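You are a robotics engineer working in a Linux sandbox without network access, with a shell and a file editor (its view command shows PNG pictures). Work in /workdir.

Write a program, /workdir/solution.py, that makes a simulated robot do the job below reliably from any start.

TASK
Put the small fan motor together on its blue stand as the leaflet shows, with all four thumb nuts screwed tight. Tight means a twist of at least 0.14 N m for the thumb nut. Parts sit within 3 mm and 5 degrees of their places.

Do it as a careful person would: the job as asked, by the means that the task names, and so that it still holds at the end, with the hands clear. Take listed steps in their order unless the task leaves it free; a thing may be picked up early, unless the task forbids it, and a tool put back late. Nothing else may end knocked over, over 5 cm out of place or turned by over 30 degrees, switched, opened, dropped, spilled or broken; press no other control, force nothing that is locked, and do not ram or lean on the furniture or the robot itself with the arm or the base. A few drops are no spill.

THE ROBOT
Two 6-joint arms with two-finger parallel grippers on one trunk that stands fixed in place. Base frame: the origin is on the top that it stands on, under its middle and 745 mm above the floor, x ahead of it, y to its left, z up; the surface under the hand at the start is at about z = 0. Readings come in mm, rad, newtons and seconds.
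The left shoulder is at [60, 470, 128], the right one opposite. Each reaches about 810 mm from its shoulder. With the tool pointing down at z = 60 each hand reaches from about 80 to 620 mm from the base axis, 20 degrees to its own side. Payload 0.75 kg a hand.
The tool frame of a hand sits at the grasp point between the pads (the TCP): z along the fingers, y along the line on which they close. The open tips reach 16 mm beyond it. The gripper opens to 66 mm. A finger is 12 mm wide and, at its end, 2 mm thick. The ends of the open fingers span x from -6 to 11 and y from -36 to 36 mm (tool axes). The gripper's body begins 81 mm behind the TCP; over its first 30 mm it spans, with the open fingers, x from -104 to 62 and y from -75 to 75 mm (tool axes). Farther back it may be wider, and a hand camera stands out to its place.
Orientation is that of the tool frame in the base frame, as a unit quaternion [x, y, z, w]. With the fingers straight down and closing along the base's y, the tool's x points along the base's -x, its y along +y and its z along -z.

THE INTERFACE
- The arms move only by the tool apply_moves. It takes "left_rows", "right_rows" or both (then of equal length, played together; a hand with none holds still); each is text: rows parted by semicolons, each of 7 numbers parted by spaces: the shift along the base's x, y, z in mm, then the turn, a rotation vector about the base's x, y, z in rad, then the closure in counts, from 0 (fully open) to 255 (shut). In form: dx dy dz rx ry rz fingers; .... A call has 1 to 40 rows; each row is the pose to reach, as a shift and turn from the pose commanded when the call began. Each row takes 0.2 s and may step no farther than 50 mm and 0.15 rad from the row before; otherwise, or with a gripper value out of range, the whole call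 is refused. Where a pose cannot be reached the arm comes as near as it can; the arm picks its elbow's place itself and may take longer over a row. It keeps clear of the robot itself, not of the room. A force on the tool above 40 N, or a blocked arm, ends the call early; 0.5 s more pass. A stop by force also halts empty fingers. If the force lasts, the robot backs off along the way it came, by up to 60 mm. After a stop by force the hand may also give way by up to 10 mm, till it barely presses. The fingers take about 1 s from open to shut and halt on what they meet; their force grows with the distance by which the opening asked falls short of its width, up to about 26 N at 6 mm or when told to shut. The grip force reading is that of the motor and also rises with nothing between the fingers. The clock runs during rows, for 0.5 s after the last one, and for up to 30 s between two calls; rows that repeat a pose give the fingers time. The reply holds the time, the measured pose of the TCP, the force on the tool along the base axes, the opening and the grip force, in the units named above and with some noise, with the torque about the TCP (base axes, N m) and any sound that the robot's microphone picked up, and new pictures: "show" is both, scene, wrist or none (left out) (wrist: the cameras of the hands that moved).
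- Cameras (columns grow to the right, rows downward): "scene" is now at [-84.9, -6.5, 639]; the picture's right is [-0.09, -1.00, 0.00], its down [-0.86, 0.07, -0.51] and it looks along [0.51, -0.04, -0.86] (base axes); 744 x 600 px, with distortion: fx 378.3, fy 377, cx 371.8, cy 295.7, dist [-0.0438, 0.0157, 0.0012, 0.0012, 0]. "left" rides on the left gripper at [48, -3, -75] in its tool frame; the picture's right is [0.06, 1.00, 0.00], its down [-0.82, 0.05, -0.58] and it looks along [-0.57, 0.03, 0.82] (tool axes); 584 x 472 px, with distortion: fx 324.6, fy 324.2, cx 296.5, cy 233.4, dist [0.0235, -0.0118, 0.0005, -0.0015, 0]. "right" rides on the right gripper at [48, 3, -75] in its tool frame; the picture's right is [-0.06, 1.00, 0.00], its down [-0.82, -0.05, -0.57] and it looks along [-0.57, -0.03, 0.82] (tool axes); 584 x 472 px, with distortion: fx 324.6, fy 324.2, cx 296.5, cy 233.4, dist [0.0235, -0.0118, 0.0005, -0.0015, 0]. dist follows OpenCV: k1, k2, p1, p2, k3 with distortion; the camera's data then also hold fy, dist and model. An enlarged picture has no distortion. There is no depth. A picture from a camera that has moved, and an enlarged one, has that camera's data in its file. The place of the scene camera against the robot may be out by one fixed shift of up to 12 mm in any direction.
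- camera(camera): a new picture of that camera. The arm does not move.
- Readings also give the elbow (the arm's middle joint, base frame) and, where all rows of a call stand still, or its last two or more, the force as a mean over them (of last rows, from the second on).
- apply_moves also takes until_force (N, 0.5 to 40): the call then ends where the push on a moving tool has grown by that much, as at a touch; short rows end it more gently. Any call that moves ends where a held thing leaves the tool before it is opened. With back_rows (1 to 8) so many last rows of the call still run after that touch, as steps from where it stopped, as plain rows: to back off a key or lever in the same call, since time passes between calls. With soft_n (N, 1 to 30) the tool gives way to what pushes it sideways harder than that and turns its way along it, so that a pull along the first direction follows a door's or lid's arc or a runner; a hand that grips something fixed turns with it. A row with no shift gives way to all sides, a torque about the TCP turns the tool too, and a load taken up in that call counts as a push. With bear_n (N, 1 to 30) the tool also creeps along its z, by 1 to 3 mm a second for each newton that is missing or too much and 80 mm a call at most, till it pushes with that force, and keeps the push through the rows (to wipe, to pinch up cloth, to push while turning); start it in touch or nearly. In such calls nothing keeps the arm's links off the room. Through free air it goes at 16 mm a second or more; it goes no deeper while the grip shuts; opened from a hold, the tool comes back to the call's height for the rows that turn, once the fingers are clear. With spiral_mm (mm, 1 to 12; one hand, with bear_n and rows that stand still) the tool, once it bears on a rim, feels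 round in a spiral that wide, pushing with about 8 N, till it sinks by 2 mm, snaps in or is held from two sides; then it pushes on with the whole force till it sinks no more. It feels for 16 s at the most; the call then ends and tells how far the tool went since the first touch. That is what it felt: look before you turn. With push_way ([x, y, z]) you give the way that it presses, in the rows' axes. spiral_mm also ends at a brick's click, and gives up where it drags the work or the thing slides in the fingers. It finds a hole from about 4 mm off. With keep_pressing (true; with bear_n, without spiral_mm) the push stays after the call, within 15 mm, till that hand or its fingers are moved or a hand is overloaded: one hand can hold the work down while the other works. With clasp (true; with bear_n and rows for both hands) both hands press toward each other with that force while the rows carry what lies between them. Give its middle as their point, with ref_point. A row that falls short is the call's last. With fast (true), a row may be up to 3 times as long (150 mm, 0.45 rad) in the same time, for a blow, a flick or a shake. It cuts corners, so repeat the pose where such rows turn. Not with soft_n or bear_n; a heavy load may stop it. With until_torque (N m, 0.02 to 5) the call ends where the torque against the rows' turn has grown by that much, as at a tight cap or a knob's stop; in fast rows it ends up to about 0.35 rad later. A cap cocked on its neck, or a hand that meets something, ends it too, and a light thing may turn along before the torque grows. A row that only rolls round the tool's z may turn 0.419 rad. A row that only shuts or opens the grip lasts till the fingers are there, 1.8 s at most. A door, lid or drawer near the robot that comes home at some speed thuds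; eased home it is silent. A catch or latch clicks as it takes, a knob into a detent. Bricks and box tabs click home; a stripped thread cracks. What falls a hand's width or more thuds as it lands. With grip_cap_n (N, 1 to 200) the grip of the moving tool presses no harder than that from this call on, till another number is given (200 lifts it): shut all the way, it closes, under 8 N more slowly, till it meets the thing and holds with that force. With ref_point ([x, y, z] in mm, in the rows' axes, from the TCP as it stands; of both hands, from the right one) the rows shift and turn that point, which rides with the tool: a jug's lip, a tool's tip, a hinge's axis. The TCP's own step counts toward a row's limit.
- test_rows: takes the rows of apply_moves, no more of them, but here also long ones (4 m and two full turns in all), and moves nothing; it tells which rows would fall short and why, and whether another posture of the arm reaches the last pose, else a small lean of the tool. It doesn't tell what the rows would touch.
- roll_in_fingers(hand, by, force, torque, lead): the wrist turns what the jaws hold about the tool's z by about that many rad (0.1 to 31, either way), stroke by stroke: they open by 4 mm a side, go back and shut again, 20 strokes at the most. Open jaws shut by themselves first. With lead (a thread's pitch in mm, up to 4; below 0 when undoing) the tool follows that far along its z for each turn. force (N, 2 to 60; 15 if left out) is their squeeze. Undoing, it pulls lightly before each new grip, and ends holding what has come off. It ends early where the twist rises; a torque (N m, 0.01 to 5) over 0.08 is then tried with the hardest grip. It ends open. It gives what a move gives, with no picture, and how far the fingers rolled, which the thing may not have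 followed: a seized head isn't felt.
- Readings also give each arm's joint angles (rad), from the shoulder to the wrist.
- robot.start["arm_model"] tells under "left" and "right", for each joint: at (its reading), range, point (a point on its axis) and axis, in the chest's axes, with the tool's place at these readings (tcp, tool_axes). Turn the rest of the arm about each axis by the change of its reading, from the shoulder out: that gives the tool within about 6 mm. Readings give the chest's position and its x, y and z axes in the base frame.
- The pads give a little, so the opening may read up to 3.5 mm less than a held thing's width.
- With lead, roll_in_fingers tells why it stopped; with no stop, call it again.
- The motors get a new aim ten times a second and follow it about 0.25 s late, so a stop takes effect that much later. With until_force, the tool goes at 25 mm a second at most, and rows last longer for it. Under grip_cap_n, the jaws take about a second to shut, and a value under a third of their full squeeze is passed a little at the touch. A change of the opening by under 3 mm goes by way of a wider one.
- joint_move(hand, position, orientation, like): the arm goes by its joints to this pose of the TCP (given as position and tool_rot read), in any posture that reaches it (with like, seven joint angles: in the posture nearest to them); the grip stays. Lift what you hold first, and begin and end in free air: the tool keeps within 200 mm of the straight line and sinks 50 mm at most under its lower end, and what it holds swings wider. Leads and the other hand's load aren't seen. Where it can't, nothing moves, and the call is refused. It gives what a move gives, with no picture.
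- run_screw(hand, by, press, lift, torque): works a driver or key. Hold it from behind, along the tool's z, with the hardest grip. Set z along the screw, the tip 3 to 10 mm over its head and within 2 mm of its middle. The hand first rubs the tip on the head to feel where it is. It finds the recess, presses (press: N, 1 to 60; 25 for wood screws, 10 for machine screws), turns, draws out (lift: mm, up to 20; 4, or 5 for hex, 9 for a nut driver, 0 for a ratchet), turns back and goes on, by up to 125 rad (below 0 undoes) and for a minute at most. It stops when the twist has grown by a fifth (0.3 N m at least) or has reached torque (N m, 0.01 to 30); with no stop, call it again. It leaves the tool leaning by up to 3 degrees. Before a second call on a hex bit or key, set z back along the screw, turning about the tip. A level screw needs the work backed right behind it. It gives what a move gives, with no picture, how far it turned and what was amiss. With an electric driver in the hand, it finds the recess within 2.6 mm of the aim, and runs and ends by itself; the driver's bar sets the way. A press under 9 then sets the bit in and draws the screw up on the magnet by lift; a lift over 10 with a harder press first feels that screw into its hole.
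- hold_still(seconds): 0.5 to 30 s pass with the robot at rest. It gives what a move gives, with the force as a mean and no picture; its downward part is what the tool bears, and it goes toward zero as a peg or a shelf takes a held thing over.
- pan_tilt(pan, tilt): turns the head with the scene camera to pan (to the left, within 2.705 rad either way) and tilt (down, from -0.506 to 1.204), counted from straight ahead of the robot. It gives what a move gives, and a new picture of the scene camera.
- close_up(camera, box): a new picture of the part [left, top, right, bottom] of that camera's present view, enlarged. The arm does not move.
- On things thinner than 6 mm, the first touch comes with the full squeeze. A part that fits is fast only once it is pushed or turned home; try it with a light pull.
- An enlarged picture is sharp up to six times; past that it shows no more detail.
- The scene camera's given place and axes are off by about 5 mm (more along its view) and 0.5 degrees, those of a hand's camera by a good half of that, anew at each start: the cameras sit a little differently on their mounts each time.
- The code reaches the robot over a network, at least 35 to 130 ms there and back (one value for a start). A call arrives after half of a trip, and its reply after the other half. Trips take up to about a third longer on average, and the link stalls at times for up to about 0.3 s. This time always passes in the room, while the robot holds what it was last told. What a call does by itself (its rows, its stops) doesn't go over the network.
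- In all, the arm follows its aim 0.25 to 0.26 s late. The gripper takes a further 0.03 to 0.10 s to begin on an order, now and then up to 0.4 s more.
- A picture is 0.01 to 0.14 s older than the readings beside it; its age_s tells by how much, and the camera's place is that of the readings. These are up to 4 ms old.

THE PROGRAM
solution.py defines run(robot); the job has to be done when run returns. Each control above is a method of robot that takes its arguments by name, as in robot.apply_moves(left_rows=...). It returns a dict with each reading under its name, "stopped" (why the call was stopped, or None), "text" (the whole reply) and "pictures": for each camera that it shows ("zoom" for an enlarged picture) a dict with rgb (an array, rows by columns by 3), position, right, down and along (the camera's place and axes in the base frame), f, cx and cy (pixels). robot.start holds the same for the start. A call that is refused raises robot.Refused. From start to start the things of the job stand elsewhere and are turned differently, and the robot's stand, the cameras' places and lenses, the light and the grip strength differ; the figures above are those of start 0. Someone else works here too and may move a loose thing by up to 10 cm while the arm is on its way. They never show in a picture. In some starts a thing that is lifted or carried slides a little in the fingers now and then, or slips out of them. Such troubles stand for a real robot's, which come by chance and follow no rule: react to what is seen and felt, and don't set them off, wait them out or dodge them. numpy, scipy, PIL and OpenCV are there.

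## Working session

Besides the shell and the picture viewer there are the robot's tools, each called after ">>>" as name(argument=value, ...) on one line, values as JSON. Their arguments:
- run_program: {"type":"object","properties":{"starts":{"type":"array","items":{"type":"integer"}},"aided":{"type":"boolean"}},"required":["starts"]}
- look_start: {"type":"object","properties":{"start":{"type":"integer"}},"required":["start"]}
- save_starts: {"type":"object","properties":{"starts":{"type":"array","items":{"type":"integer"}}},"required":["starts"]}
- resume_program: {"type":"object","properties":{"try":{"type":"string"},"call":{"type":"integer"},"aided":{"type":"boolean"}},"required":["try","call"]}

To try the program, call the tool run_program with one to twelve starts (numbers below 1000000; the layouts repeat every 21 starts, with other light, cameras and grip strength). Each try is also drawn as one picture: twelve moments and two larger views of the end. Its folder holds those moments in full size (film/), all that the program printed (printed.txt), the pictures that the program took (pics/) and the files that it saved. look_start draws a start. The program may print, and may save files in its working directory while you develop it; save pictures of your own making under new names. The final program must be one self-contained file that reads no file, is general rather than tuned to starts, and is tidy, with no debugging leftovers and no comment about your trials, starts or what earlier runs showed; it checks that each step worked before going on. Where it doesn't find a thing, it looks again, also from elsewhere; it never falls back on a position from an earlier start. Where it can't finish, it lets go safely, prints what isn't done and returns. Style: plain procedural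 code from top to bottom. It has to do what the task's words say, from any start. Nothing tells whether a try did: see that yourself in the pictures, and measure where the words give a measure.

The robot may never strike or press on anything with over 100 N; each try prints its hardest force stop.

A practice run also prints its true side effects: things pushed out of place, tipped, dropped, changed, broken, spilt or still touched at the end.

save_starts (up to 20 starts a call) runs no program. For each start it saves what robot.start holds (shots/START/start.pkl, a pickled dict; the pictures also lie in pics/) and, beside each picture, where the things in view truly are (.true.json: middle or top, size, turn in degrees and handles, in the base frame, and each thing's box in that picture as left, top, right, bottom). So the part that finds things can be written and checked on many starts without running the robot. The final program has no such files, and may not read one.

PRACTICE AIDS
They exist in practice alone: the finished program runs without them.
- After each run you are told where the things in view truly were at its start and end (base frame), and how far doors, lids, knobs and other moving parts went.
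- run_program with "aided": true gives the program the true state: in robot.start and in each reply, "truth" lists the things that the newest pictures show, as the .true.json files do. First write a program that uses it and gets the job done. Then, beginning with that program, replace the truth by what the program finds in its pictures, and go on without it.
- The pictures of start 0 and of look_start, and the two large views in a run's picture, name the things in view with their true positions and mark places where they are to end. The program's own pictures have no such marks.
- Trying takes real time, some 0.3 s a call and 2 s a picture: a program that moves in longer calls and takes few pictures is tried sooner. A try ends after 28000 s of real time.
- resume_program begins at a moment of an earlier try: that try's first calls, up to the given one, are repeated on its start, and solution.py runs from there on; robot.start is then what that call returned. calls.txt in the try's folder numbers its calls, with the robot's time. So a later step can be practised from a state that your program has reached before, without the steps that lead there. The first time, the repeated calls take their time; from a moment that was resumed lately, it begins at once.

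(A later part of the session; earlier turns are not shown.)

```bash
cd /workdir && cat src/g_look.py src/h_room.py src/i_plan.py
```

```text
# ---------------------------------------------------------------- looking through a hand's camera

COARSE = (14, 10, 8, 5, 3, 2, 1.5)


def new_arm(cell, hand):
    """What is known of an arm at first. The camera's true seat follows from where it sees the fingers."""
    view = make_view(cell["robot"].start["pictures"][hand])
    view["pose"] = seat = inv(read_pose(cell, hand)) @ view["given"]
    shape = {**fingers(opening(cell, hand)), "solids": []}
    T, agreement = max((fit(shape, slide(shape, frame(seat[:3, 2] * depth), view, 8)[0], [view],
                            belief(frame(), 4, 0.006), COARSE) for depth in (-5, 0, 5)), key=lambda found: found[1])
    return {"seat": inv(T) @ seat if agreement > 0.6 else seat, "lens": {key: view[key] for key in ("f", "c", "rgb")},
            "errors": np.zeros(15), "sightings": [], "bias": np.zeros(6), "drag": 0.8, "width": FULL_OPENING,
            "aim": read_angles(cell, hand), "aim unsure": True, "parked": False, "holds": None, "grip": frame(), "drift": frame()}


def camera_seat(arm, errors):
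    return arm["seat"] @ frame(errors[9:12], rot(errors[12:]))


def enlarged(cell, camera, lens, point, radius):
    """An enlarged view of what lies within a radius of a point."""
    height, width = lens["rgb"].shape[:2]
    half = np.clip(lens["f"] * radius / norm(point - lens["pose"][:3, 3]), height / 12, height / 2 - 1)
    half = half * np.array([width / height, 1])
    middle = np.clip(project(lens, point), half, [width, height] - half)
    reply = ask(cell, "close_up", camera=camera, box=np.r_[middle - half, middle + half].tolist())
    return make_view(reply["pictures"]["zoom"], lens["pose"])


def look(cell, hand, point, radius):
    arm, T = cell[hand], tool_pose(cell, hand)
    view = enlarged(cell, hand, {**arm["lens"], "pose": T @ camera_seat(arm, arm["errors"])}, point, radius)
    view["screens"] = placed_solids(fingers(opening(cell, hand)), T)
    view["tool"], view["angles"] = T, read_angles(cell, hand)
    return view


def learn_errors(cell, hand):
    """Finds the arm's errors that best explain where its camera has seen the stand."""
    arm, middle = cell[hand], 70 * EZ

    def misses(scaled):
        errors, out = scaled * ERROR_SIZES, []
        for q, seen in arm["sightings"][:6] + arm["sightings"][6:][-12:]:
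            off = inv(cell["stand"]) @ corrected(hand, q, errors) @ camera_seat(arm, errors) @ seen
            miss = np.r_[(carry(off, middle) - middle) / 0.3, rotvec(off) / 0.002]
            out.append(miss / (1 + miss @ miss / 25) ** 0.25)
        return np.concatenate(out + [scaled])

    arm["errors"] = least_squares(misses, arm["errors"] / ERROR_SIZES, method="lm", ftol=1e-4).x * ERROR_SIZES


def sight_stand(cell, hand, doubt):
    """Looks at the stand, which is expected within so many mm, and improves the arm's model with it."""
    S = cell["stand"]
    view = look(cell, hand, carry(S, 50 * EZ), 90)
    rolls = (-0.05, 0, 0.05) if doubt > 10 else (0,)
    guesses = [slide(STAND, turned(S, view["pose"][:3, 2] * roll, S[:3, 3]), view, doubt, 4)[0] for roll in rolls]
    T, agreement = max((fit(STAND, guess, [view], belief(S, 20, 0.2), COARSE) for guess in guesses),
                       key=lambda found: found[1])
    log(cell, "stand", hand, round(agreement, 2), carry(T, 70 * EZ) - carry(S, 70 * EZ), rotvec(T @ inv(S)) / DEG)  # DEV
    if agreement > 0.5:
        cell[hand]["sightings"].append((view["angles"], inv(view["pose"]) @ T))
        learn_errors(cell, hand)
    return agreement > 0.5


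def pointing(bearing, tilt):
    """The tool's axes with the fingers closing level and leaning out towards a bearing."""
    return rot(bearing * EZ) @ rot((np.pi - tilt) * EY)


def bearing_of(hand, point):
    return float(np.arctan2(*(point - SHOULDER[hand])[1::-1]))


# ---------------------------------------------------------------- what is in the way
# Obstacles are points. A finger is a convex solid, given for a shut hand, and the hand's body is boxes.

FINGER = np.array([[-1, 0, 0.367, 7.5], [1, 0, 0.327, 13.8], [0, -1, -0.102, -1.7], [0, 1, 0.454, 8.8], [0, 0, 1, 16.4],
                   [1, 0, -0.27, 42.5], [-1, 0, -0.17, 34.6], [0, 1, 0, 27], [0, 0, -1, 81]])
FINGER /= np.linalg.norm(FINGER[:, :3], axis=1, keepdims=True)
BODY = np.array([[(-17, -77, -103), (22, 77, -78)], [(-40, -36, -140), (31, 36, -88)], [(22, -12, -97), (62, 12, -73)],
                 [(-110, -24, -143), (-40, 24, -98)], [(-40, -40, -235), (40, 40, -140)]], float)
BODY_CORNERS = np.array([corner for box in BODY for corner in itertools.product(*box.T)])


def dots(shape):
    """Points on a shape's edges and sides, a few mm apart."""
    P = np.vstack([c[:, :3] for c in shape["creases"]]
                  + [[x, y, z] + r * AROUND for x, y, r, z0, z1, *_ in shape["uprights"] for z in np.r_[z0:z1:4.0]])
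    P = P[np.argsort(-np.abs(P[:, 2] - P[:, 2].mean()))]
    return P[np.unique(np.round(P / 3.5), axis=0, return_index=True)[1]]


DOTS = {kind: dots(shape) for kind, shape in {**SHAPES, "stand": STAND}.items()}
OWN_DOTS = np.vstack([[0, 0, z] + (50 if z < 30 else 32) * AROUND for z in range(10, 620, 18)]
                     + [[*at[:2], z] + (105 if z < 30 else 75) * AROUND for at in SHOULDER.values() for z in (20, 60, 100, 140)])


def levelled(T):
    return frame((*T[:2, 3], BOARD_TOP), rot(heading(T) * EZ))


def floor_at(cell, points, margin=0.0):
    local = np.abs(carry(inv(cell["board"]), points))
    return BOARD_TOP * ((local[..., 0] < 135 + margin) & (local[..., 1] < 310 + margin))


def home(cell, step, z=None, turn=0.0):
    """The pose of a step's part on the motor, at its seat or with its foot at another height."""
    return cell["stand"] @ frame((*step["at"], step["seat"] if z is None else z), rot(turn * EZ))


def motor_dots(cell):
    return np.vstack([carry(cell["stand"], DOTS["stand"])] + [carry(home(cell, step), DOTS[step["kind"]]) for step in cell["fitted"]])


def obstacles(cell, but=None):
    return np.vstack([OWN_DOTS, cell["leaflet"], cell["heaps"], motor_dots(cell)]
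                     + [carry(thing["pose"], DOTS[thing["kind"]]) for thing in cell["loose"] if thing is not but])


def tip_corners(width):
    return np.array([(x, y, TIP[2]) for x in (-1.5, 8.4) for y in (-width / 2, width / 2)])


def clearance(cell, hand, T, q, width, points, load=None):
    """The least room between the points or the floor and the arm's lower parts, with a load (kind, grip)."""
    wrist = carry(T, -HAND_LENGTH * EZ)
    elbow = SHOULDER[hand] + UPPER_ARM * rot(SIDE[hand] * q[0] * EZ) @ rot((q[1] + CROOK) * EY)[:, 2]
    high = points[points[:, 2] > min(wrist[2], elbow[2]) - 70] - wrist
    along = unit(elbow - wrist)
    gaps = [np.linalg.norm(high - (high @ along).clip(0, FOREARM)[:, None] * along, axis=1).min(initial=99) - 40]
    corners = carry(T, BODY_CORNERS)
    gaps.append((corners[:, 2] - floor_at(cell, corners, 8)).min() - 2)
    local = carry(inv(T), points)
    near = local[(np.abs(local - [-24, 0, -110]) < [116, 117, 157]).all(1)]
    gaps += [np.maximum(low - near, near - high).max(1).min(initial=99) - 3 for low, high in BODY]
    near[:, 1] = np.abs(near[:, 1]) - width / 2
    gaps.append((near @ FINGER[:, :3].T - FINGER[:, 3]).max(1).min(initial=99))
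    if load:
        part, local = PARTS[load[0]], carry(inv(load[1]), local)
        beside = np.hypot(local[:, 0], local[:, 1]) - part["radius"]
        gaps.append(np.maximum(beside, np.abs(local[:, 2] - part["height"] / 2) - part["height"] / 2).min())
        gaps.append(carry(T @ load[1], DOTS[load[0]])[:, 2].min() - BOARD_TOP)
    return min(gaps)


def load_of(cell, hand):
    return cell[hand]["holds"] and (cell[hand]["holds"], cell[hand]["grip"])


def eased(hand, path):
    """The same path in rows that begin and end slowly."""
    gone = np.cumsum([0] + [row_share(hand, a, b) + 1e-6 for a, b in zip(path, path[1:])])
    u = np.linspace(0, 1, int(1.65 * gone[-1]) + 3)[1:]
    u = gone[-1] * (u - 0.55 * np.sin(2 * np.pi * u) / (2 * np.pi))
    return list(np.transpose([np.interp(u, gone, angles) for angles in np.transpose(path)])) if gone[-1] > 0.02 else []


def travel(cell, hand, B, width=None):
    """Rises as far as is needed to pass over what is in the way, swings across and sinks to a pose."""
    arm, points, ways = cell[hand], obstacles(cell), []
    if arm["aim unsure"]:
        if not arm["parked"]:
            glide(cell, hand, shifted(tool_pose(cell, hand), max(15, 200 - tool_pose(cell, hand)[2, 3]) * EZ), 12)
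        jump(cell, hand, np.clip(read_angles(cell, hand), LOWEST, HIGHEST))
    A, widest = tool_pose(cell, hand), max(opening(cell, hand), width or 0)
    for z in np.arange(min(A[2, 3], B[2, 3], 340), 341, 20):
        A1, B1 = (shifted(T, max(0, z - T[2, 3]) * EZ) for T in (A, B))
        up, down = straight(cell, hand, A, A1, 25), straight(cell, hand, B, B1, 25)[::-1]
        across = np.linspace(up[-1], down[0], int(np.abs(up[-1] - down[0]) @ [20, 15, 12, 7, 7, 4]) + 2)
        poses = [corrected(hand, q, arm["errors"]) for q in across]
        room = min(min(clearance(cell, hand, T, q, widest, points, load_of(cell, hand)), carry(T, TIP)[2] - BOARD_TOP)
                   for T, q in zip(poses, across))
        ways.append((min(room, 20) - z / 100, room, up, across, down))
        if room > 20:
            break
    _, room, *legs = max(ways, key=lambda way: way[0])
    log(cell, "travel", hand, "to", B[:3, 3], "room %.0f" % room, "z %.0f" % z)  # DEV
    if room < 0:
        raise RuntimeError("the %s arm finds no free way" % hand)
    arm["parked"], arm["bias"] = False, 0.3 * arm["bias"]
    follow(cell, hand, [q for leg in legs for q in eased(hand, leg)] + [legs[2][-1]], width)


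def parking_pose(hand):
    return frame((250, -430 * SIDE[hand], 300), pointing(0, 0))


def park(cell, hand):
    if not cell[hand]["parked"]:
        travel(cell, hand, parking_pose(hand))
        cell[hand]["parked"] = True


# ---------------------------------------------------------------- choosing hands and grips
# A grasp is the tool's pose in a part's axes; a grip is the part's pose in the tool's axes.

TURNS = np.arange(24) * 15 * DEG
TILTS = (0, 10, 20, 28, 35, 41, 50, -20, -40)
FULL_ROLL = 2.8
RELAY_COST = 30.0


def pose_cost(cell, hand, T, width, points, slant=0.0, margin=0.0, load=None):
    """How awkward and tight a pose is; infinite where it can't be had with the slant that is allowed."""
    if norm(carry(T, -HAND_LENGTH * EZ) - SHOULDER[hand]) > 625 + 220 * slant:
        return np.inf
    q, needed = reach(cell, hand, T)
    if needed > slant or (q < LOWEST).any() or (q > HIGHEST).any():
        return np.inf
    room = clearance(cell, hand, T, q, width, points, load) - margin
    if room < 0.5:
        return np.inf
    return (60 / (min(room, 15) + 1) - 3.75 + 10 * needed / DEG + 12 * max(0, 1 - q[2]) + 60 * max(0, 0.55 - q[4])
            + 3 * q[3] ** 2 + 0.4 * q[5] ** 2)


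def plain_grasp(kind, tilt, turn=0.0):
    R = pointing(turn, tilt * DEG)
    across = -R @ [1.0 if kind == "nut" else TIP[0], 0, 12]
    return frame((*across[:2], PARTS[kind]["tips"] - (tip_corners(0) @ R[2]).min()), R)


def release_height(step):
    """The spacer's seat lies inside the winding, so it is let go just above and slides home."""
    return step["seat"] + {"spacer": 6.0, "nut": 5.7}.get(step["kind"], 0.0)


def place_cost(cell, hand, step, grasp, turn, points):
    kind, cost = step["kind"], 0.0
    if kind == "nut":
        T = home(cell, step, release_height(step), turn) @ grasp
        if abs(reach(cell, hand, T)[0][5] + SIDE[hand] * (FULL_ROLL - 0.1)) > 0.2:
            return np.inf
        return pose_cost(cell, hand, T, 19, points[points[:, 2] < STUD_TOP], 9 * DEG)
    for z, spread in ((release_height(step) + 2, 6), (step["mouths"][0] + 5, 1)):
        T = home(cell, step, z, turn) @ grasp
        if cost < np.inf:
            above = points[points[:, 2] > carry(T, tip_corners(0))[:, 2].min()]
            cost += pose_cost(cell, hand, T, PARTS[kind]["shut"] + spread, above, DEG)
    return cost


def pick_cost(cell, hand, thing, grasp, width, points):
    """The cost of taking a thing with a grasp from an opening, and that grasp, raised as the floor demands."""
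    part, T = PARTS[thing["kind"]], thing["pose"] @ grasp
    if T[2, 2] > -0.55:
        return np.inf, grasp
    tips = carry(T, np.vstack([tip_corners(width), tip_corners(part["shut"])]))
    rise = max(0.0, (floor_at(cell, tips, 1.5) + 0.7 - tips[:, 2]).max())
    T = shifted(T, rise * EZ)
    cost = rise ** 2 + pose_cost(cell, hand, T, width, points) if rise < 6 else np.inf
    if cost < np.inf:
        cost += pose_cost(cell, hand, shifted(T, 35 * EZ), width, points, 6 * DEG) / 10
    return cost, inv(thing["pose"]) @ T


def grip_turns(kind):
    return range(0, 24, 6 if kind in ("stator", "bell") else 1)


def place_options(cell, steps):
    """For each hand and tilt, the cost of placing at each turn of the hand about the part."""
    kind, points = steps[0]["kind"], obstacles(cell)
    options = {}
    for hand, tilt in itertools.product(SIDE, TILTS[:1 if kind == "nut" else 7]):
        costs = np.full(24, np.inf)
        for k in grip_turns(kind):
            costs[k] = min(place_cost(cell, hand, step, plain_grasp(kind, tilt), TURNS[k], points) for step in steps)
        options[hand, tilt] = costs + 1.2 * max(0, tilt - 35)
    return options


def plan_pick(cell, things, options, relay=True):
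    """The best way to take one of the things: straight to the motor, or else to a free spot first."""
    kind, plans = things[0]["kind"], []
    part, fold = PARTS[kind], 6 if PARTS[kind]["fold"] else 1
    roundabout = min(costs.min() for costs in options.values()) + RELAY_COST if relay else np.inf
    widths = {part["open"], min(part["open"], part["shut"] + 9)}
    for thing, hand, tilt, k, width in itertools.product(things, SIDE, TILTS, grip_turns(kind), widths):
        direct = options[hand, tilt][k % fold::fold].min() if (hand, tilt) in options else np.inf
        cost = min(direct, roundabout) + 0.2 * abs(tilt - part["tilt"]) + 6 * (width < part["open"]) + 2 * cell[hand]["parked"]
        plans.append({"thing": thing, "hand": hand, "tilt": tilt, "turn": TURNS[k], "width": width,
                      "direct": direct <= roundabout, "cost": cost})
    best, points = {"cost": np.inf}, {id(thing): obstacles(cell, thing) for thing in things}
    for plan in sorted(plans, key=lambda plan: plan["cost"]):
        if plan["cost"] >= best["cost"]:
            break
        thing, grasp = plan["thing"], plain_grasp(kind, plan["tilt"], plan["turn"])
        cost, grasp = pick_cost(cell, plan["hand"], thing, grasp, plan["width"], points[id(thing)])
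        T = thing["pose"] @ grasp
        cost += plan["cost"] + sum(12 for U in cell["failed grips"] if norm((T - U)[:3, 3]) < 12 and norm(rotvec(T @ inv(U))) < 0.3)
        if cost < best["cost"]:
            best = {**plan, "cost": cost, "grasp": grasp}
    return best


def plan_place(cell, hand, steps):
    """The step and the turn at which the part in the hand is best put on, if there is one."""
    points, grasp = obstacles(cell), inv(cell[hand]["grip"])
    turns = TURNS[::6] if PARTS[steps[0]["kind"]]["fold"] else TURNS
    cost, step, turn = min(((place_cost(cell, hand, step, grasp, turn, points), step, turn) for step in steps for turn in turns),
                           key=lambda option: option[0])
    log(cell, "place", hand, step["at"], round(turn / DEG), "cost %.1f" % cost)  # DEV
    return (step, turn) if cost < np.inf else None


def plan_relay(cell, hand, steps):
    """A pose on a free, level spot at which to stand the held part, so that it can be taken again better."""
    kind, grasp, points = cell[hand]["holds"], inv(cell[hand]["grip"]), obstacles(cell)
    radius, options = PARTS[kind]["radius"], place_options(cell, steps)
    taker = min(options, key=lambda option: options[option].min() + 4 * (option[0] != hand))[0]
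    spots = np.array(list(itertools.product(np.r_[130:500:12.0], np.r_[-330:400:12.0], [0.0])))
    spots = spots[floor_at(cell, spots, radius + 20) == floor_at(cell, spots, -radius - 12)]
    spots[:, 2] = floor_at(cell, spots)
    room = cKDTree(points[:, :2]).query(spots[:, :2])[0] - radius
    tall = cKDTree(points[points[:, 2] > 70, :2]).query(spots[:, :2])[0]
    merit = room.clip(max=50) + tall.clip(max=130) / 3 - np.linalg.norm(spots - tool_pose(cell, hand)[:3, 3], axis=1) / 50
    for each in (hand, taker):
        merit -= (np.abs(np.linalg.norm((spots - SHOULDER[each])[:, :2], axis=1) - 410) - 110).clip(0) / 2
    merit[room < 15] = -np.inf
    choices = []
    while len(choices) < 8 and merit.max() > -np.inf and not any(cost < 15 for cost, _ in choices):
        spot = spots[np.argmax(merit)]
        merit[np.linalg.norm(spots - spot, axis=1) < 45] = -np.inf
        cost, pose = min(((pose_cost(cell, hand, pose @ grasp, PARTS[kind]["shut"] + 10, points), pose)
                          for pose in (frame(spot, rot(turn * EZ)) for turn in TURNS)), key=lambda choice: choice[0])
        if cost < np.inf:
            onward = plan_pick(cell, [{"kind": kind, "pose": pose}], options, relay=False)["cost"]
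            cost += min(onward - min(options[option].min() for option in options if option[0] == taker), 200) if onward < np.inf else 200
        choices.append((cost, pose))
    cost, pose = min(choices, key=lambda choice: choice[0], default=(np.inf, None))
    log(cell, "relay", hand, "->", taker, "at", pose[:3, 3], "cost %.1f" % cost, len(choices))  # DEV
    if cost == np.inf:
        raise RuntimeError("there is no free spot for the %s" % kind)
    return pose


def watch(cell, hand, point, turn=0.0, distance=190.0, tilt=10):
    """Takes the empty hand to where its camera sees a point from above, turned so far from the arm's line."""
    points, seat, choices = obstacles(cell), cell[hand]["seat"][:3, 3], []
    for farther, aside, steep in itertools.product((0, 40, 90), (0, -0.5, 0.5, -1, 1), (-10, 0, 10, 20, 30, 40)):
        R = pointing(bearing_of(hand, point) + turn + aside, steep * DEG)
        T = frame(point - R @ (seat + (distance + farther) * rot(-22 * DEG * EY)[:, 2]), R)
        choices.append((farther / 8 + 8 * abs(aside) + abs(steep - tilt) / 4, T))
    best = (np.inf, None)
    for cost, T in sorted(choices, key=lambda choice: choice[0]):
        if cost < best[0]:
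            best = min(best, (cost + pose_cost(cell, hand, T, FULL_OPENING, points, margin=18), T), key=lambda choice: choice[0])
    if best[1] is None:
        raise RuntimeError("the %s hand can't get a view of %s" % (hand, np.round(point)))
    park(cell, OTHER[hand])
    travel(cell, hand, best[1], FULL_OPENING)
```

```bash
cd /workdir && cat src/j_know.py src/k_motor.py src/l_pick.py src/m_put.py
```

```text
# ---------------------------------------------------------------- recognising a loose part

# The other leans, in degrees, at which a part can come to rest, and how many headings to try for each.
RESTS = {"bush": ((45, 8), (90, 16)), "ring": ((38, 8), (90, 12)), "spacer": ((50, 8), (90, 12)),
         "nut": ((73, 16), (180, 1)), "rotor": ((97, 40),), "stator": ((14, 4),), "bell": ((11, 4), (180, 1)),
         "cover": ((10, 4),), "holder": ()}
SURE, LIKELY = 0.52, 0.42


def middle_of(kind):
    return DOTS[kind][:, 2].max() / 2 * EZ


def extent(kind):
    return np.linalg.norm(DOTS[kind] - middle_of(kind), axis=1).max()


def centre(thing):
    return carry(thing["pose"], middle_of(thing["kind"]))


def apart(a, b):
    return norm(centre(a) - centre(b))


def laid(cell, kind, R, view, point):
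    """The pose with the given axes that rests on the floor, with its middle on the line of sight to a point."""
    eye, T = view["pose"][:3, 3], frame(point - R @ middle_of(kind), R)
    for _ in range(2):
        P = carry(T, DOTS[kind])
        T = shifted(T, (point - eye) * (floor_at(cell, P, -2) - P[:, 2]).max() / (point - eye)[2])
    return T


def tidied(kind, T):
    """The same pose in its plainest form: level if nearly so, and a round part's x in the plane of its lean."""
    middle, R = carry(T, middle_of(kind)), T[:3, :3]
    if kind in ("bush", "ring", "spacer", "stator") and R[2, 2] < 0:
        R = R @ rot(np.pi * EX)
    if kind not in ("stator", "bell", "cover"):
        angle = lean(R) * (lean(R) > (3 if kind == "rotor" else 14) * DEG)
        R = rot(np.arctan2(R[1, 2], R[0, 2]) * (angle > 0) * EZ) @ rot(angle * EY)
    return frame(middle - R @ middle_of(kind), R)


def recognise(cell, kind, view, point, doubt, enough=0.75):
    """Finds how a part lies near a point, trying it upright first. Gives its pose and the agreement."""
    scale = view["f"] / norm(point - view["pose"][:3, 3])
    shrink = int(np.clip(scale * np.ptp(DOTS[kind], axis=0).mean() / 28, 1, 8))
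    reaches = [reach for reach in COARSE if reach <= 2 + 3 * shrink]
    spins = np.arange(6 if kind in ("stator", "bell", "cover") else 1) * 15 * DEG
    best = (frame(point), 0.0)
    for rests in (((0, 1),), RESTS[kind]):
        guesses = [slide(SHAPES[kind], laid(cell, kind, rot(way * EZ) @ rot(angle * DEG * EY) @ rot(spin * EZ), view, point),
                         view, doubt, shrink)
                   for angle, count in rests for way in np.arange(count) * 2 * np.pi / count for spin in spins
                   if angle != 90 or way < np.pi]
        for T, _ in sorted(guesses, key=lambda guess: -guess[1])[:4]:
            T = laid(cell, kind, T[:3, :3], view, carry(T, middle_of(kind)))
            expected = belief(T, (5, 5, view["height doubt"]), 0.003 if kind == "rotor" and lean(T) < 1 else 0.2, carry(T, middle_of(kind)))
            best = max(best, fit(SHAPES[kind], T, [view], expected, reaches), key=lambda found: found[1])
        if best[1] > enough:
            break
    return tidied(kind, best[0]), best[1]


# ---------------------------------------------------------------- seeing the motor and what a hand holds

SHAFT_END = rod(4, -30, 0.7, bevel=1, step=0.7, rims=(0, 1))
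PADS = np.array([TIP[0], 0, 12])


def motor_shape(cell, rotor=True):
    """The stand with the parts that are on it. The rotor has too much play to do more than hide things."""
    shapes = {**SHAPES, "rotor": solid_only(SHAPES["rotor"]) if rotor else join()}
    return join(STAND, *[moved(shapes[step["kind"]], (*step["at"], step["seat"])) for step in cell["fitted"]])


def behind_motor(cell, view, drift=np.eye(4), rotor=True):
    return {**view, "screens": view["screens"] + placed_solids(motor_shape(cell, rotor), drift @ cell["stand"])}


def track(shape, T, view, expected, doubt):
    """Fits a shape that is most likely at a pose but may be so many mm away."""
    near, far = (fit(shape, guess, [view], expected, COARSE) for guess in (T, slide(shape, T, view, doubt, 3)[0]))
    return far if far[1] > near[1] + 0.03 else near


def see_shaft(cell, view, drift=np.eye(4)):
    """Notes how far the top of the rotor's shaft leans from the motor's axis."""
    T = drift @ cell["stand"] @ frame((*cell["shaft"], SHAFT_TOP))
    view = behind_motor(cell, view, drift, rotor=False)
    if not hidden(T[None, :3, 3], view["pose"][:3, 3], view["screens"])[0]:
        T, agreement = track(SHAFT_END, T, view, belief(T, (1.5, 1.5, 0.05), 0.001), 4)
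        draw(cell, view, SHAFT_END, T, "shaft")  # DEV
        log(cell, "shaft %.2f" % agreement, (inv(drift @ cell["stand"]) @ T)[:3, 3])  # DEV
        if agreement > 0.45:
            cell["shaft"] = (inv(drift @ cell["stand"]) @ T)[:2, 3].clip(-5, 5)


def see_motor(cell, hand):
    """Notes by what drift the motor, as the hand's camera now sees it, differs from where it stands. Gives the view."""
    arm = cell[hand]
    S = arm["drift"] @ cell["stand"]
    view = look(cell, hand, carry(S, 75 * EZ), 85)
    if arm["holds"]:
        view["screens"] += placed_solids(SHAPES[arm["holds"]], view["tool"] @ arm["grip"])
    T, agreement = track(motor_shape(cell), S, view, belief(S, 2, (0.003, 0.003, 0.02), carry(S, 60 * EZ)), 6)
    draw(cell, view, motor_shape(cell), T, "motor")  # DEV
    log(cell, "motor %.2f" % agreement, carry(inv(cell["stand"]) @ T, 100 * EZ) - 100 * EZ, rotvec(T @ inv(cell["stand"])) / DEG)  # DEV
    if agreement < 0.2:
        raise RuntimeError("the motor is not where it stood")
    if agreement > 0.42:
        arm["drift"] = T @ inv(cell["stand"])
    return view


def still_holds(cell, hand):
    return cell[hand]["holds"] and abs(opening(cell, hand) - PARTS[cell[hand]["holds"]]["shut"]) < 2.5


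def see_held(cell, hand):
    """Measures how the held part sits in the fingers, where it may have slid or swung."""
    arm, tool = cell[hand], tool_pose(cell, hand)
    kind, T, pads = arm["holds"], tool @ arm["grip"], carry(tool, PADS)
    if not still_holds(cell, hand):
        raise RuntimeError("the %s is not properly in the fingers" % kind)
    shape, give = SHAPES[kind], 0.002 if extent(kind) < 20 else 0.02
    free = look(cell, hand, carry(T, middle_of(kind)), extent(kind) + 7)
    view = behind_motor(cell, free, arm["drift"])
    slid, *swung = (slide(shape, turned(T, 0.12 * k * tool[:3, 1], pads), view, 7, 4) for k in (0, -1, 1, -2, 2, -3, 3))
    swung = max(swung, key=lambda guess: guess[1])
    found = []
    for guess, swinging, handicap in ((T, give, 0), (slid[0], give, 0.01), (slid[0], 0.2, 0.06), (swung[0], 0.2, 0.06)):
        U, agreement = fit(shape, guess, [view], belief(T, (1.5, 0.3, 1.5), (give, swinging, give), pads, tool[:3, :3]), COARSE[2:])
        share = len(seen_edges(shape, U, view)[0]) / (len(seen_edges(shape, U, free)[0]) + 1)
        found.append((agreement * share - handicap, U))
    merit, T = max(found, key=lambda each: each[0])
    draw(cell, view, shape, T, "held")  # DEV
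    log(cell, "held", kind, "w", opening(cell, hand), "%.2f %.2f %.2f %.2f" % tuple(a for a, _ in found), carry(inv(tool) @ T @ inv(arm["grip"]), PADS) - PADS, rotvec(inv(tool) @ T @ inv(arm["grip"])) / DEG)  # DEV
    if merit > 0.3:
        arm["grip"] = inv(tool) @ T


# ---------------------------------------------------------------- taking a part and setting it down

def inspect(cell, hand, thing):
    """Makes sure from close by that a thing is still there, and measures how it lies."""
    kind, point = thing["kind"], centre(thing)
    watch(cell, hand, point)
    view = behind_motor(cell, look(cell, hand, point, extent(kind) + 22))
    T, agreement = fit(SHAPES[kind], thing["pose"], [view], belief(thing["pose"], 3, 0.1, point), COARSE)
    if not thing.get("on motor"):
        T, agreement = recognise(cell, kind, view, point, 18)
    draw(cell, view, SHAPES[kind], T, "inspect")  # DEV
    log(cell, "inspect", kind, "%.2f" % agreement, point, carry(T, middle_of(kind)) - point, "lean %.0f" % (lean(T) / DEG))  # DEV
    if agreement < LIKELY:
        cell["loose"] = [other for other in cell["loose"] if other is not thing]
        raise RuntimeError("the %s is not where it was seen" % kind)
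    thing["seen"], off = T, carry(T, middle_of(kind)) - point
    T = shifted(T, -off * (norm(off[:2]) < 4))
    P = carry(T, DOTS[kind])
    thing["pose"] = T if thing.get("on motor") else shifted(T, (floor_at(cell, P, -2) - P[:, 2]).max() * EZ)


def see_lying(cell, hand, kind, T, doubt):
    """The pose of a part that lies within so many mm of where it was last seen."""
    middle = carry(T, middle_of(kind))
    view = behind_motor(cell, look(cell, hand, middle, extent(kind) + 4 + doubt))
    seen, agreement = track(SHAPES[kind], T, view, belief(T, doubt / 3, 0.002 if extent(kind) < 20 else 0.02, middle), doubt)
    draw(cell, view, SHAPES[kind], seen, "lying")  # DEV
    log(cell, "lying", kind, "%.2f" % agreement, carry(seen, middle_of(kind)) - middle, rotvec(seen @ inv(T)) / DEG)  # DEV
    if agreement < 0.33:
        raise RuntimeError("the %s has moved" % kind)
    return seen


def reach_round(cell, plan):
    """Brings the open fingers down on both sides of a part. Gives the part's pose."""
    hand, kind, T = plan["hand"], plan["thing"]["kind"], plan["thing"]["seen"]
    part = PARTS[kind]
    pads = frame((part["tips"] + 4) * EZ)
    held, above = inv(plan["grasp"]) @ pads, min(20, part["height"] - part["tips"] + 4)
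    aligned = kind in ("stator", "bell") or lean(T) > 14 * DEG
    travel(cell, hand, shifted(T @ plan["grasp"], 35 * EZ), plan["width"])
    T = see_lying(cell, hand, kind, T, 10)
    for tries in range(4):
        poise(cell, hand, held, T @ pads, above, tries == 0)
        T = see_lying(cell, hand, kind, T, 4)
        goal, across = T @ pads, (T @ plan["grasp"])[:3, 1]
        low, high = (on_arc(cell, hand, read_angles(cell, hand), held, goal[2, 3] + z)[1] for z in (0, above / 3))
        stray = ((low - high)[:2, 3] @ across[:2]) * across * [1, 1, 0] * (plan["width"] < part["shut"] + 12)
        steady(cell, hand, held, shifted(goal, stray), 0.7, aligned)
        if stroke(cell, hand, held, goal[2, 3]) > 1.3:
            stroke(cell, hand, held, goal[2, 3] - 2)
        T = see_lying(cell, hand, kind, T, 4)
        off = (inv(tool_pose(cell, hand)) @ T @ pads - held)[:3, 3]
        depth = (T @ pads)[2, 3] - height_of(cell, hand, held)
        log(cell, "at grasp", off, "depth %.1f" % depth)  # DEV
        if np.hypot(off[0], off[2]) < (1.6 + 0.4 * tries) * (1 + (extent(kind) > 20)):
            return T
    raise RuntimeError("the fingers don't get round the %s" % kind)


def squared(kind, grip):
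    """A grip as the closing pads leave it: in their middle, and with the part's sides along them."""
    middle = carry(grip, (PARTS[kind]["tips"] + 4) * EZ)
    side = unit(EY - grip[1, 2] * grip[:3, 2])
    if kind in ("stator", "bell"):
        side = max((sign * grip[:3, k] for sign in (1, -1) for k in (0, 1)), key=lambda way: way[1])
    return shifted(turned(grip, swing(side, EY), middle), -middle[1] * EY)


def pick(cell, plan):
    hand, kind = plan["hand"], plan["thing"]["kind"]
    arm = cell[hand]
    cell["failed grips"].append(plan["thing"]["pose"] @ plan["grasp"])
    T = reach_round(cell, plan)
    arm["grip"], arm["drift"] = squared(kind, inv(tool_pose(cell, hand)) @ T), frame()
    set_fingers(cell, hand, 0)
    log(cell, "shut", opening(cell, hand), cell["reading"][hand + "_finger_force"])  # DEV
    if abs(opening(cell, hand) - PARTS[kind]["shut"]) > 2:
        raise RuntimeError("the fingers closed to %.1f mm on the %s" % (opening(cell, hand), kind))
    arm["holds"], cell["loose"] = kind, [thing for thing in cell["loose"] if thing is not plan["thing"]]
    rise(cell, hand)
    see_held(cell, hand)
    cell["failed grips"].pop()


def rise(cell, hand):
    """Goes slowly straight up, at the motor till the fingers and what they hold are above it."""
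    T = tool_pose(cell, hand)
    lowest = min(carry(T, TIP)[2], height_of(cell, hand, cell[hand]["grip"]) if cell[hand]["holds"] else np.inf)
    over_motor = norm((carry(T, TIP) - cell["stand"][:3, 3])[:2]) < 55
    glide(cell, hand, shifted(T, max(30, over_motor * (motor_dots(cell)[:, 2].max() + 12 - lowest)) * EZ), 7)


def let_go(cell, hand):
    """Stops pressing, opens the fingers a little and rises."""
    ease(cell, hand)
    cell[hand]["holds"] = None
    if cell[hand]["width"] < opening(cell, hand) - 2:
        set_fingers(cell, hand, opening(cell, hand) + 7, 3)
    rise(cell, hand)


def set_down(cell, hand, T):
    """Stands the held part on a free spot, feeling for the floor."""
    arm = cell[hand]
    travel(cell, hand, shifted(T, 30 * EZ) @ inv(arm["grip"]))
    see_held(cell, hand)
    poise(cell, hand, arm["grip"], T, 8, True)
    for depth in (4, 8, 12):
        if stroke(cell, hand, arm["grip"], T[2, 3] - depth) > 2.5:
            break
    log(cell, "set down", depth, height_of(cell, hand, arm["grip"]) - T[2, 3])  # DEV
    let_go(cell, hand)


# ---------------------------------------------------------------- putting a part on the motor

# Offsets of the aim for one try after another, along and across the camera's line of sight.
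NUDGES = [(0, 0), (-0.9, 0), (0.9, 0), (0, 0), (-1.8, 0), (1.8, 0), (0, 1.2), (0, -1.2), (-1.4, 1.4), (1.4, -1.4),
          (-1.4, -1.4), (1.4, 1.4)]


def goal_of(cell, hand, step, turn, z):
    """The pose that the held part is to have at a height; the shaft's lean counts for what goes over it."""
    share = np.clip((z - 40) / (SHAFT_TOP - 45), 0, 1) * (step["mouths"][0] > STUD_TOP)
    return cell[hand]["drift"] @ shifted(home(cell, step, z, turn), cell["stand"][:3, :2] @ cell["shaft"] * share)


def enter(cell, hand, step, turn, mouth):
    """Gets the held part through a mouth. If it lands on the rim, it is lifted and aimed anew."""
    arm, fold = cell[hand], PARTS[step["kind"]]["fold"]
    first, least = mouth == step["mouths"][0], 1.0 if step["kind"] == "nut" else 2.3
    for tries, nudge in enumerate(NUDGES):
        poise(cell, hand, arm["grip"], goal_of(cell, hand, step, turn, mouth), 7, first and tries % 4 == 0)
        view = see_motor(cell, hand)
        if mouth > STUD_TOP:
            see_shaft(cell, view, arm["drift"])
        see_held(cell, hand)
        across = view["tool"][:3, 1]
        goal = shifted(goal_of(cell, hand, step, turn, mouth), nudge[0] * np.cross(across, EZ) + nudge[1] * across)
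        steady(cell, hand, arm["grip"], goal, 0.45 if first else 0.7, fold)
        depth = 6 - stroke(cell, hand, arm["grip"], goal[2, 3] - 6)
        if -2 < depth < least:
            depth = 9 - stroke(cell, hand, arm["grip"], goal[2, 3] - 9)
        log(cell, "ENTER", step["kind"], mouth, "try", tries, "depth %.1f" % depth, where(cell, hand))  # DEV
        if depth > least and (step["kind"] != "nut" or depth < 4.5):
            return
    raise RuntimeError("the %s doesn't go on" % step["kind"])


def lower(cell, hand, step, turn):
    """Slides the held part down to its seat in short moves, and wiggles it where it sticks."""
    arm, z = cell[hand], release_height(step)
    bottom, stuck = goal_of(cell, hand, step, turn, z)[2, 3], 0
    left = height_of(cell, hand, arm["grip"]) - bottom
    while left > 1.3 and stuck < 7:
        if left > 8:
            glide(cell, hand, goal_of(cell, hand, step, turn, z + max(4, left - 11)) @ inv(arm["grip"]), 4)
        else:
            stroke(cell, hand, arm["grip"], bottom - (1 if z > step["seat"] else 4) - min(stuck, 3))
        before, left = left, height_of(cell, hand, arm["grip"]) - bottom
        if left > 1.3 and before - left < 1.5:
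            stuck += 1
            play(cell, hand, shaken(arm["aim"], np.array([0, 0, 0, 0.025 * (-1) ** stuck, 0.025, 0.03]), 6))
            left = height_of(cell, hand, arm["grip"]) - bottom
    see_held(cell, hand)
    left = height_of(cell, hand, arm["grip"]) - bottom
    log(cell, "LOWERED", step["kind"], "left %.1f" % left, "stuck", stuck, where(cell, hand))  # DEV
    if left > 6:
        raise RuntimeError("the %s sticks %.0f mm above its seat" % (step["kind"], left))


def put_on(cell, hand, step, turn):
    top = motor_dots(cell)[:, 2].max() - BOARD_TOP
    travel(cell, hand, home(cell, step, top + 22, turn) @ inv(cell[hand]["grip"]))
    see_held(cell, hand)
    see_motor(cell, hand)
    cell["begun"] = step
    for mouth in step["mouths"]:
        enter(cell, hand, step, turn, mouth)
    if step["kind"] == "nut":
        cell[hand]["holds"] = None
        roll_to(cell, hand, FULL_ROLL)
        screw(cell, hand, step, release_height(step) - 1)
    else:
        lower(cell, hand, step, turn)
    let_go(cell, hand)
```

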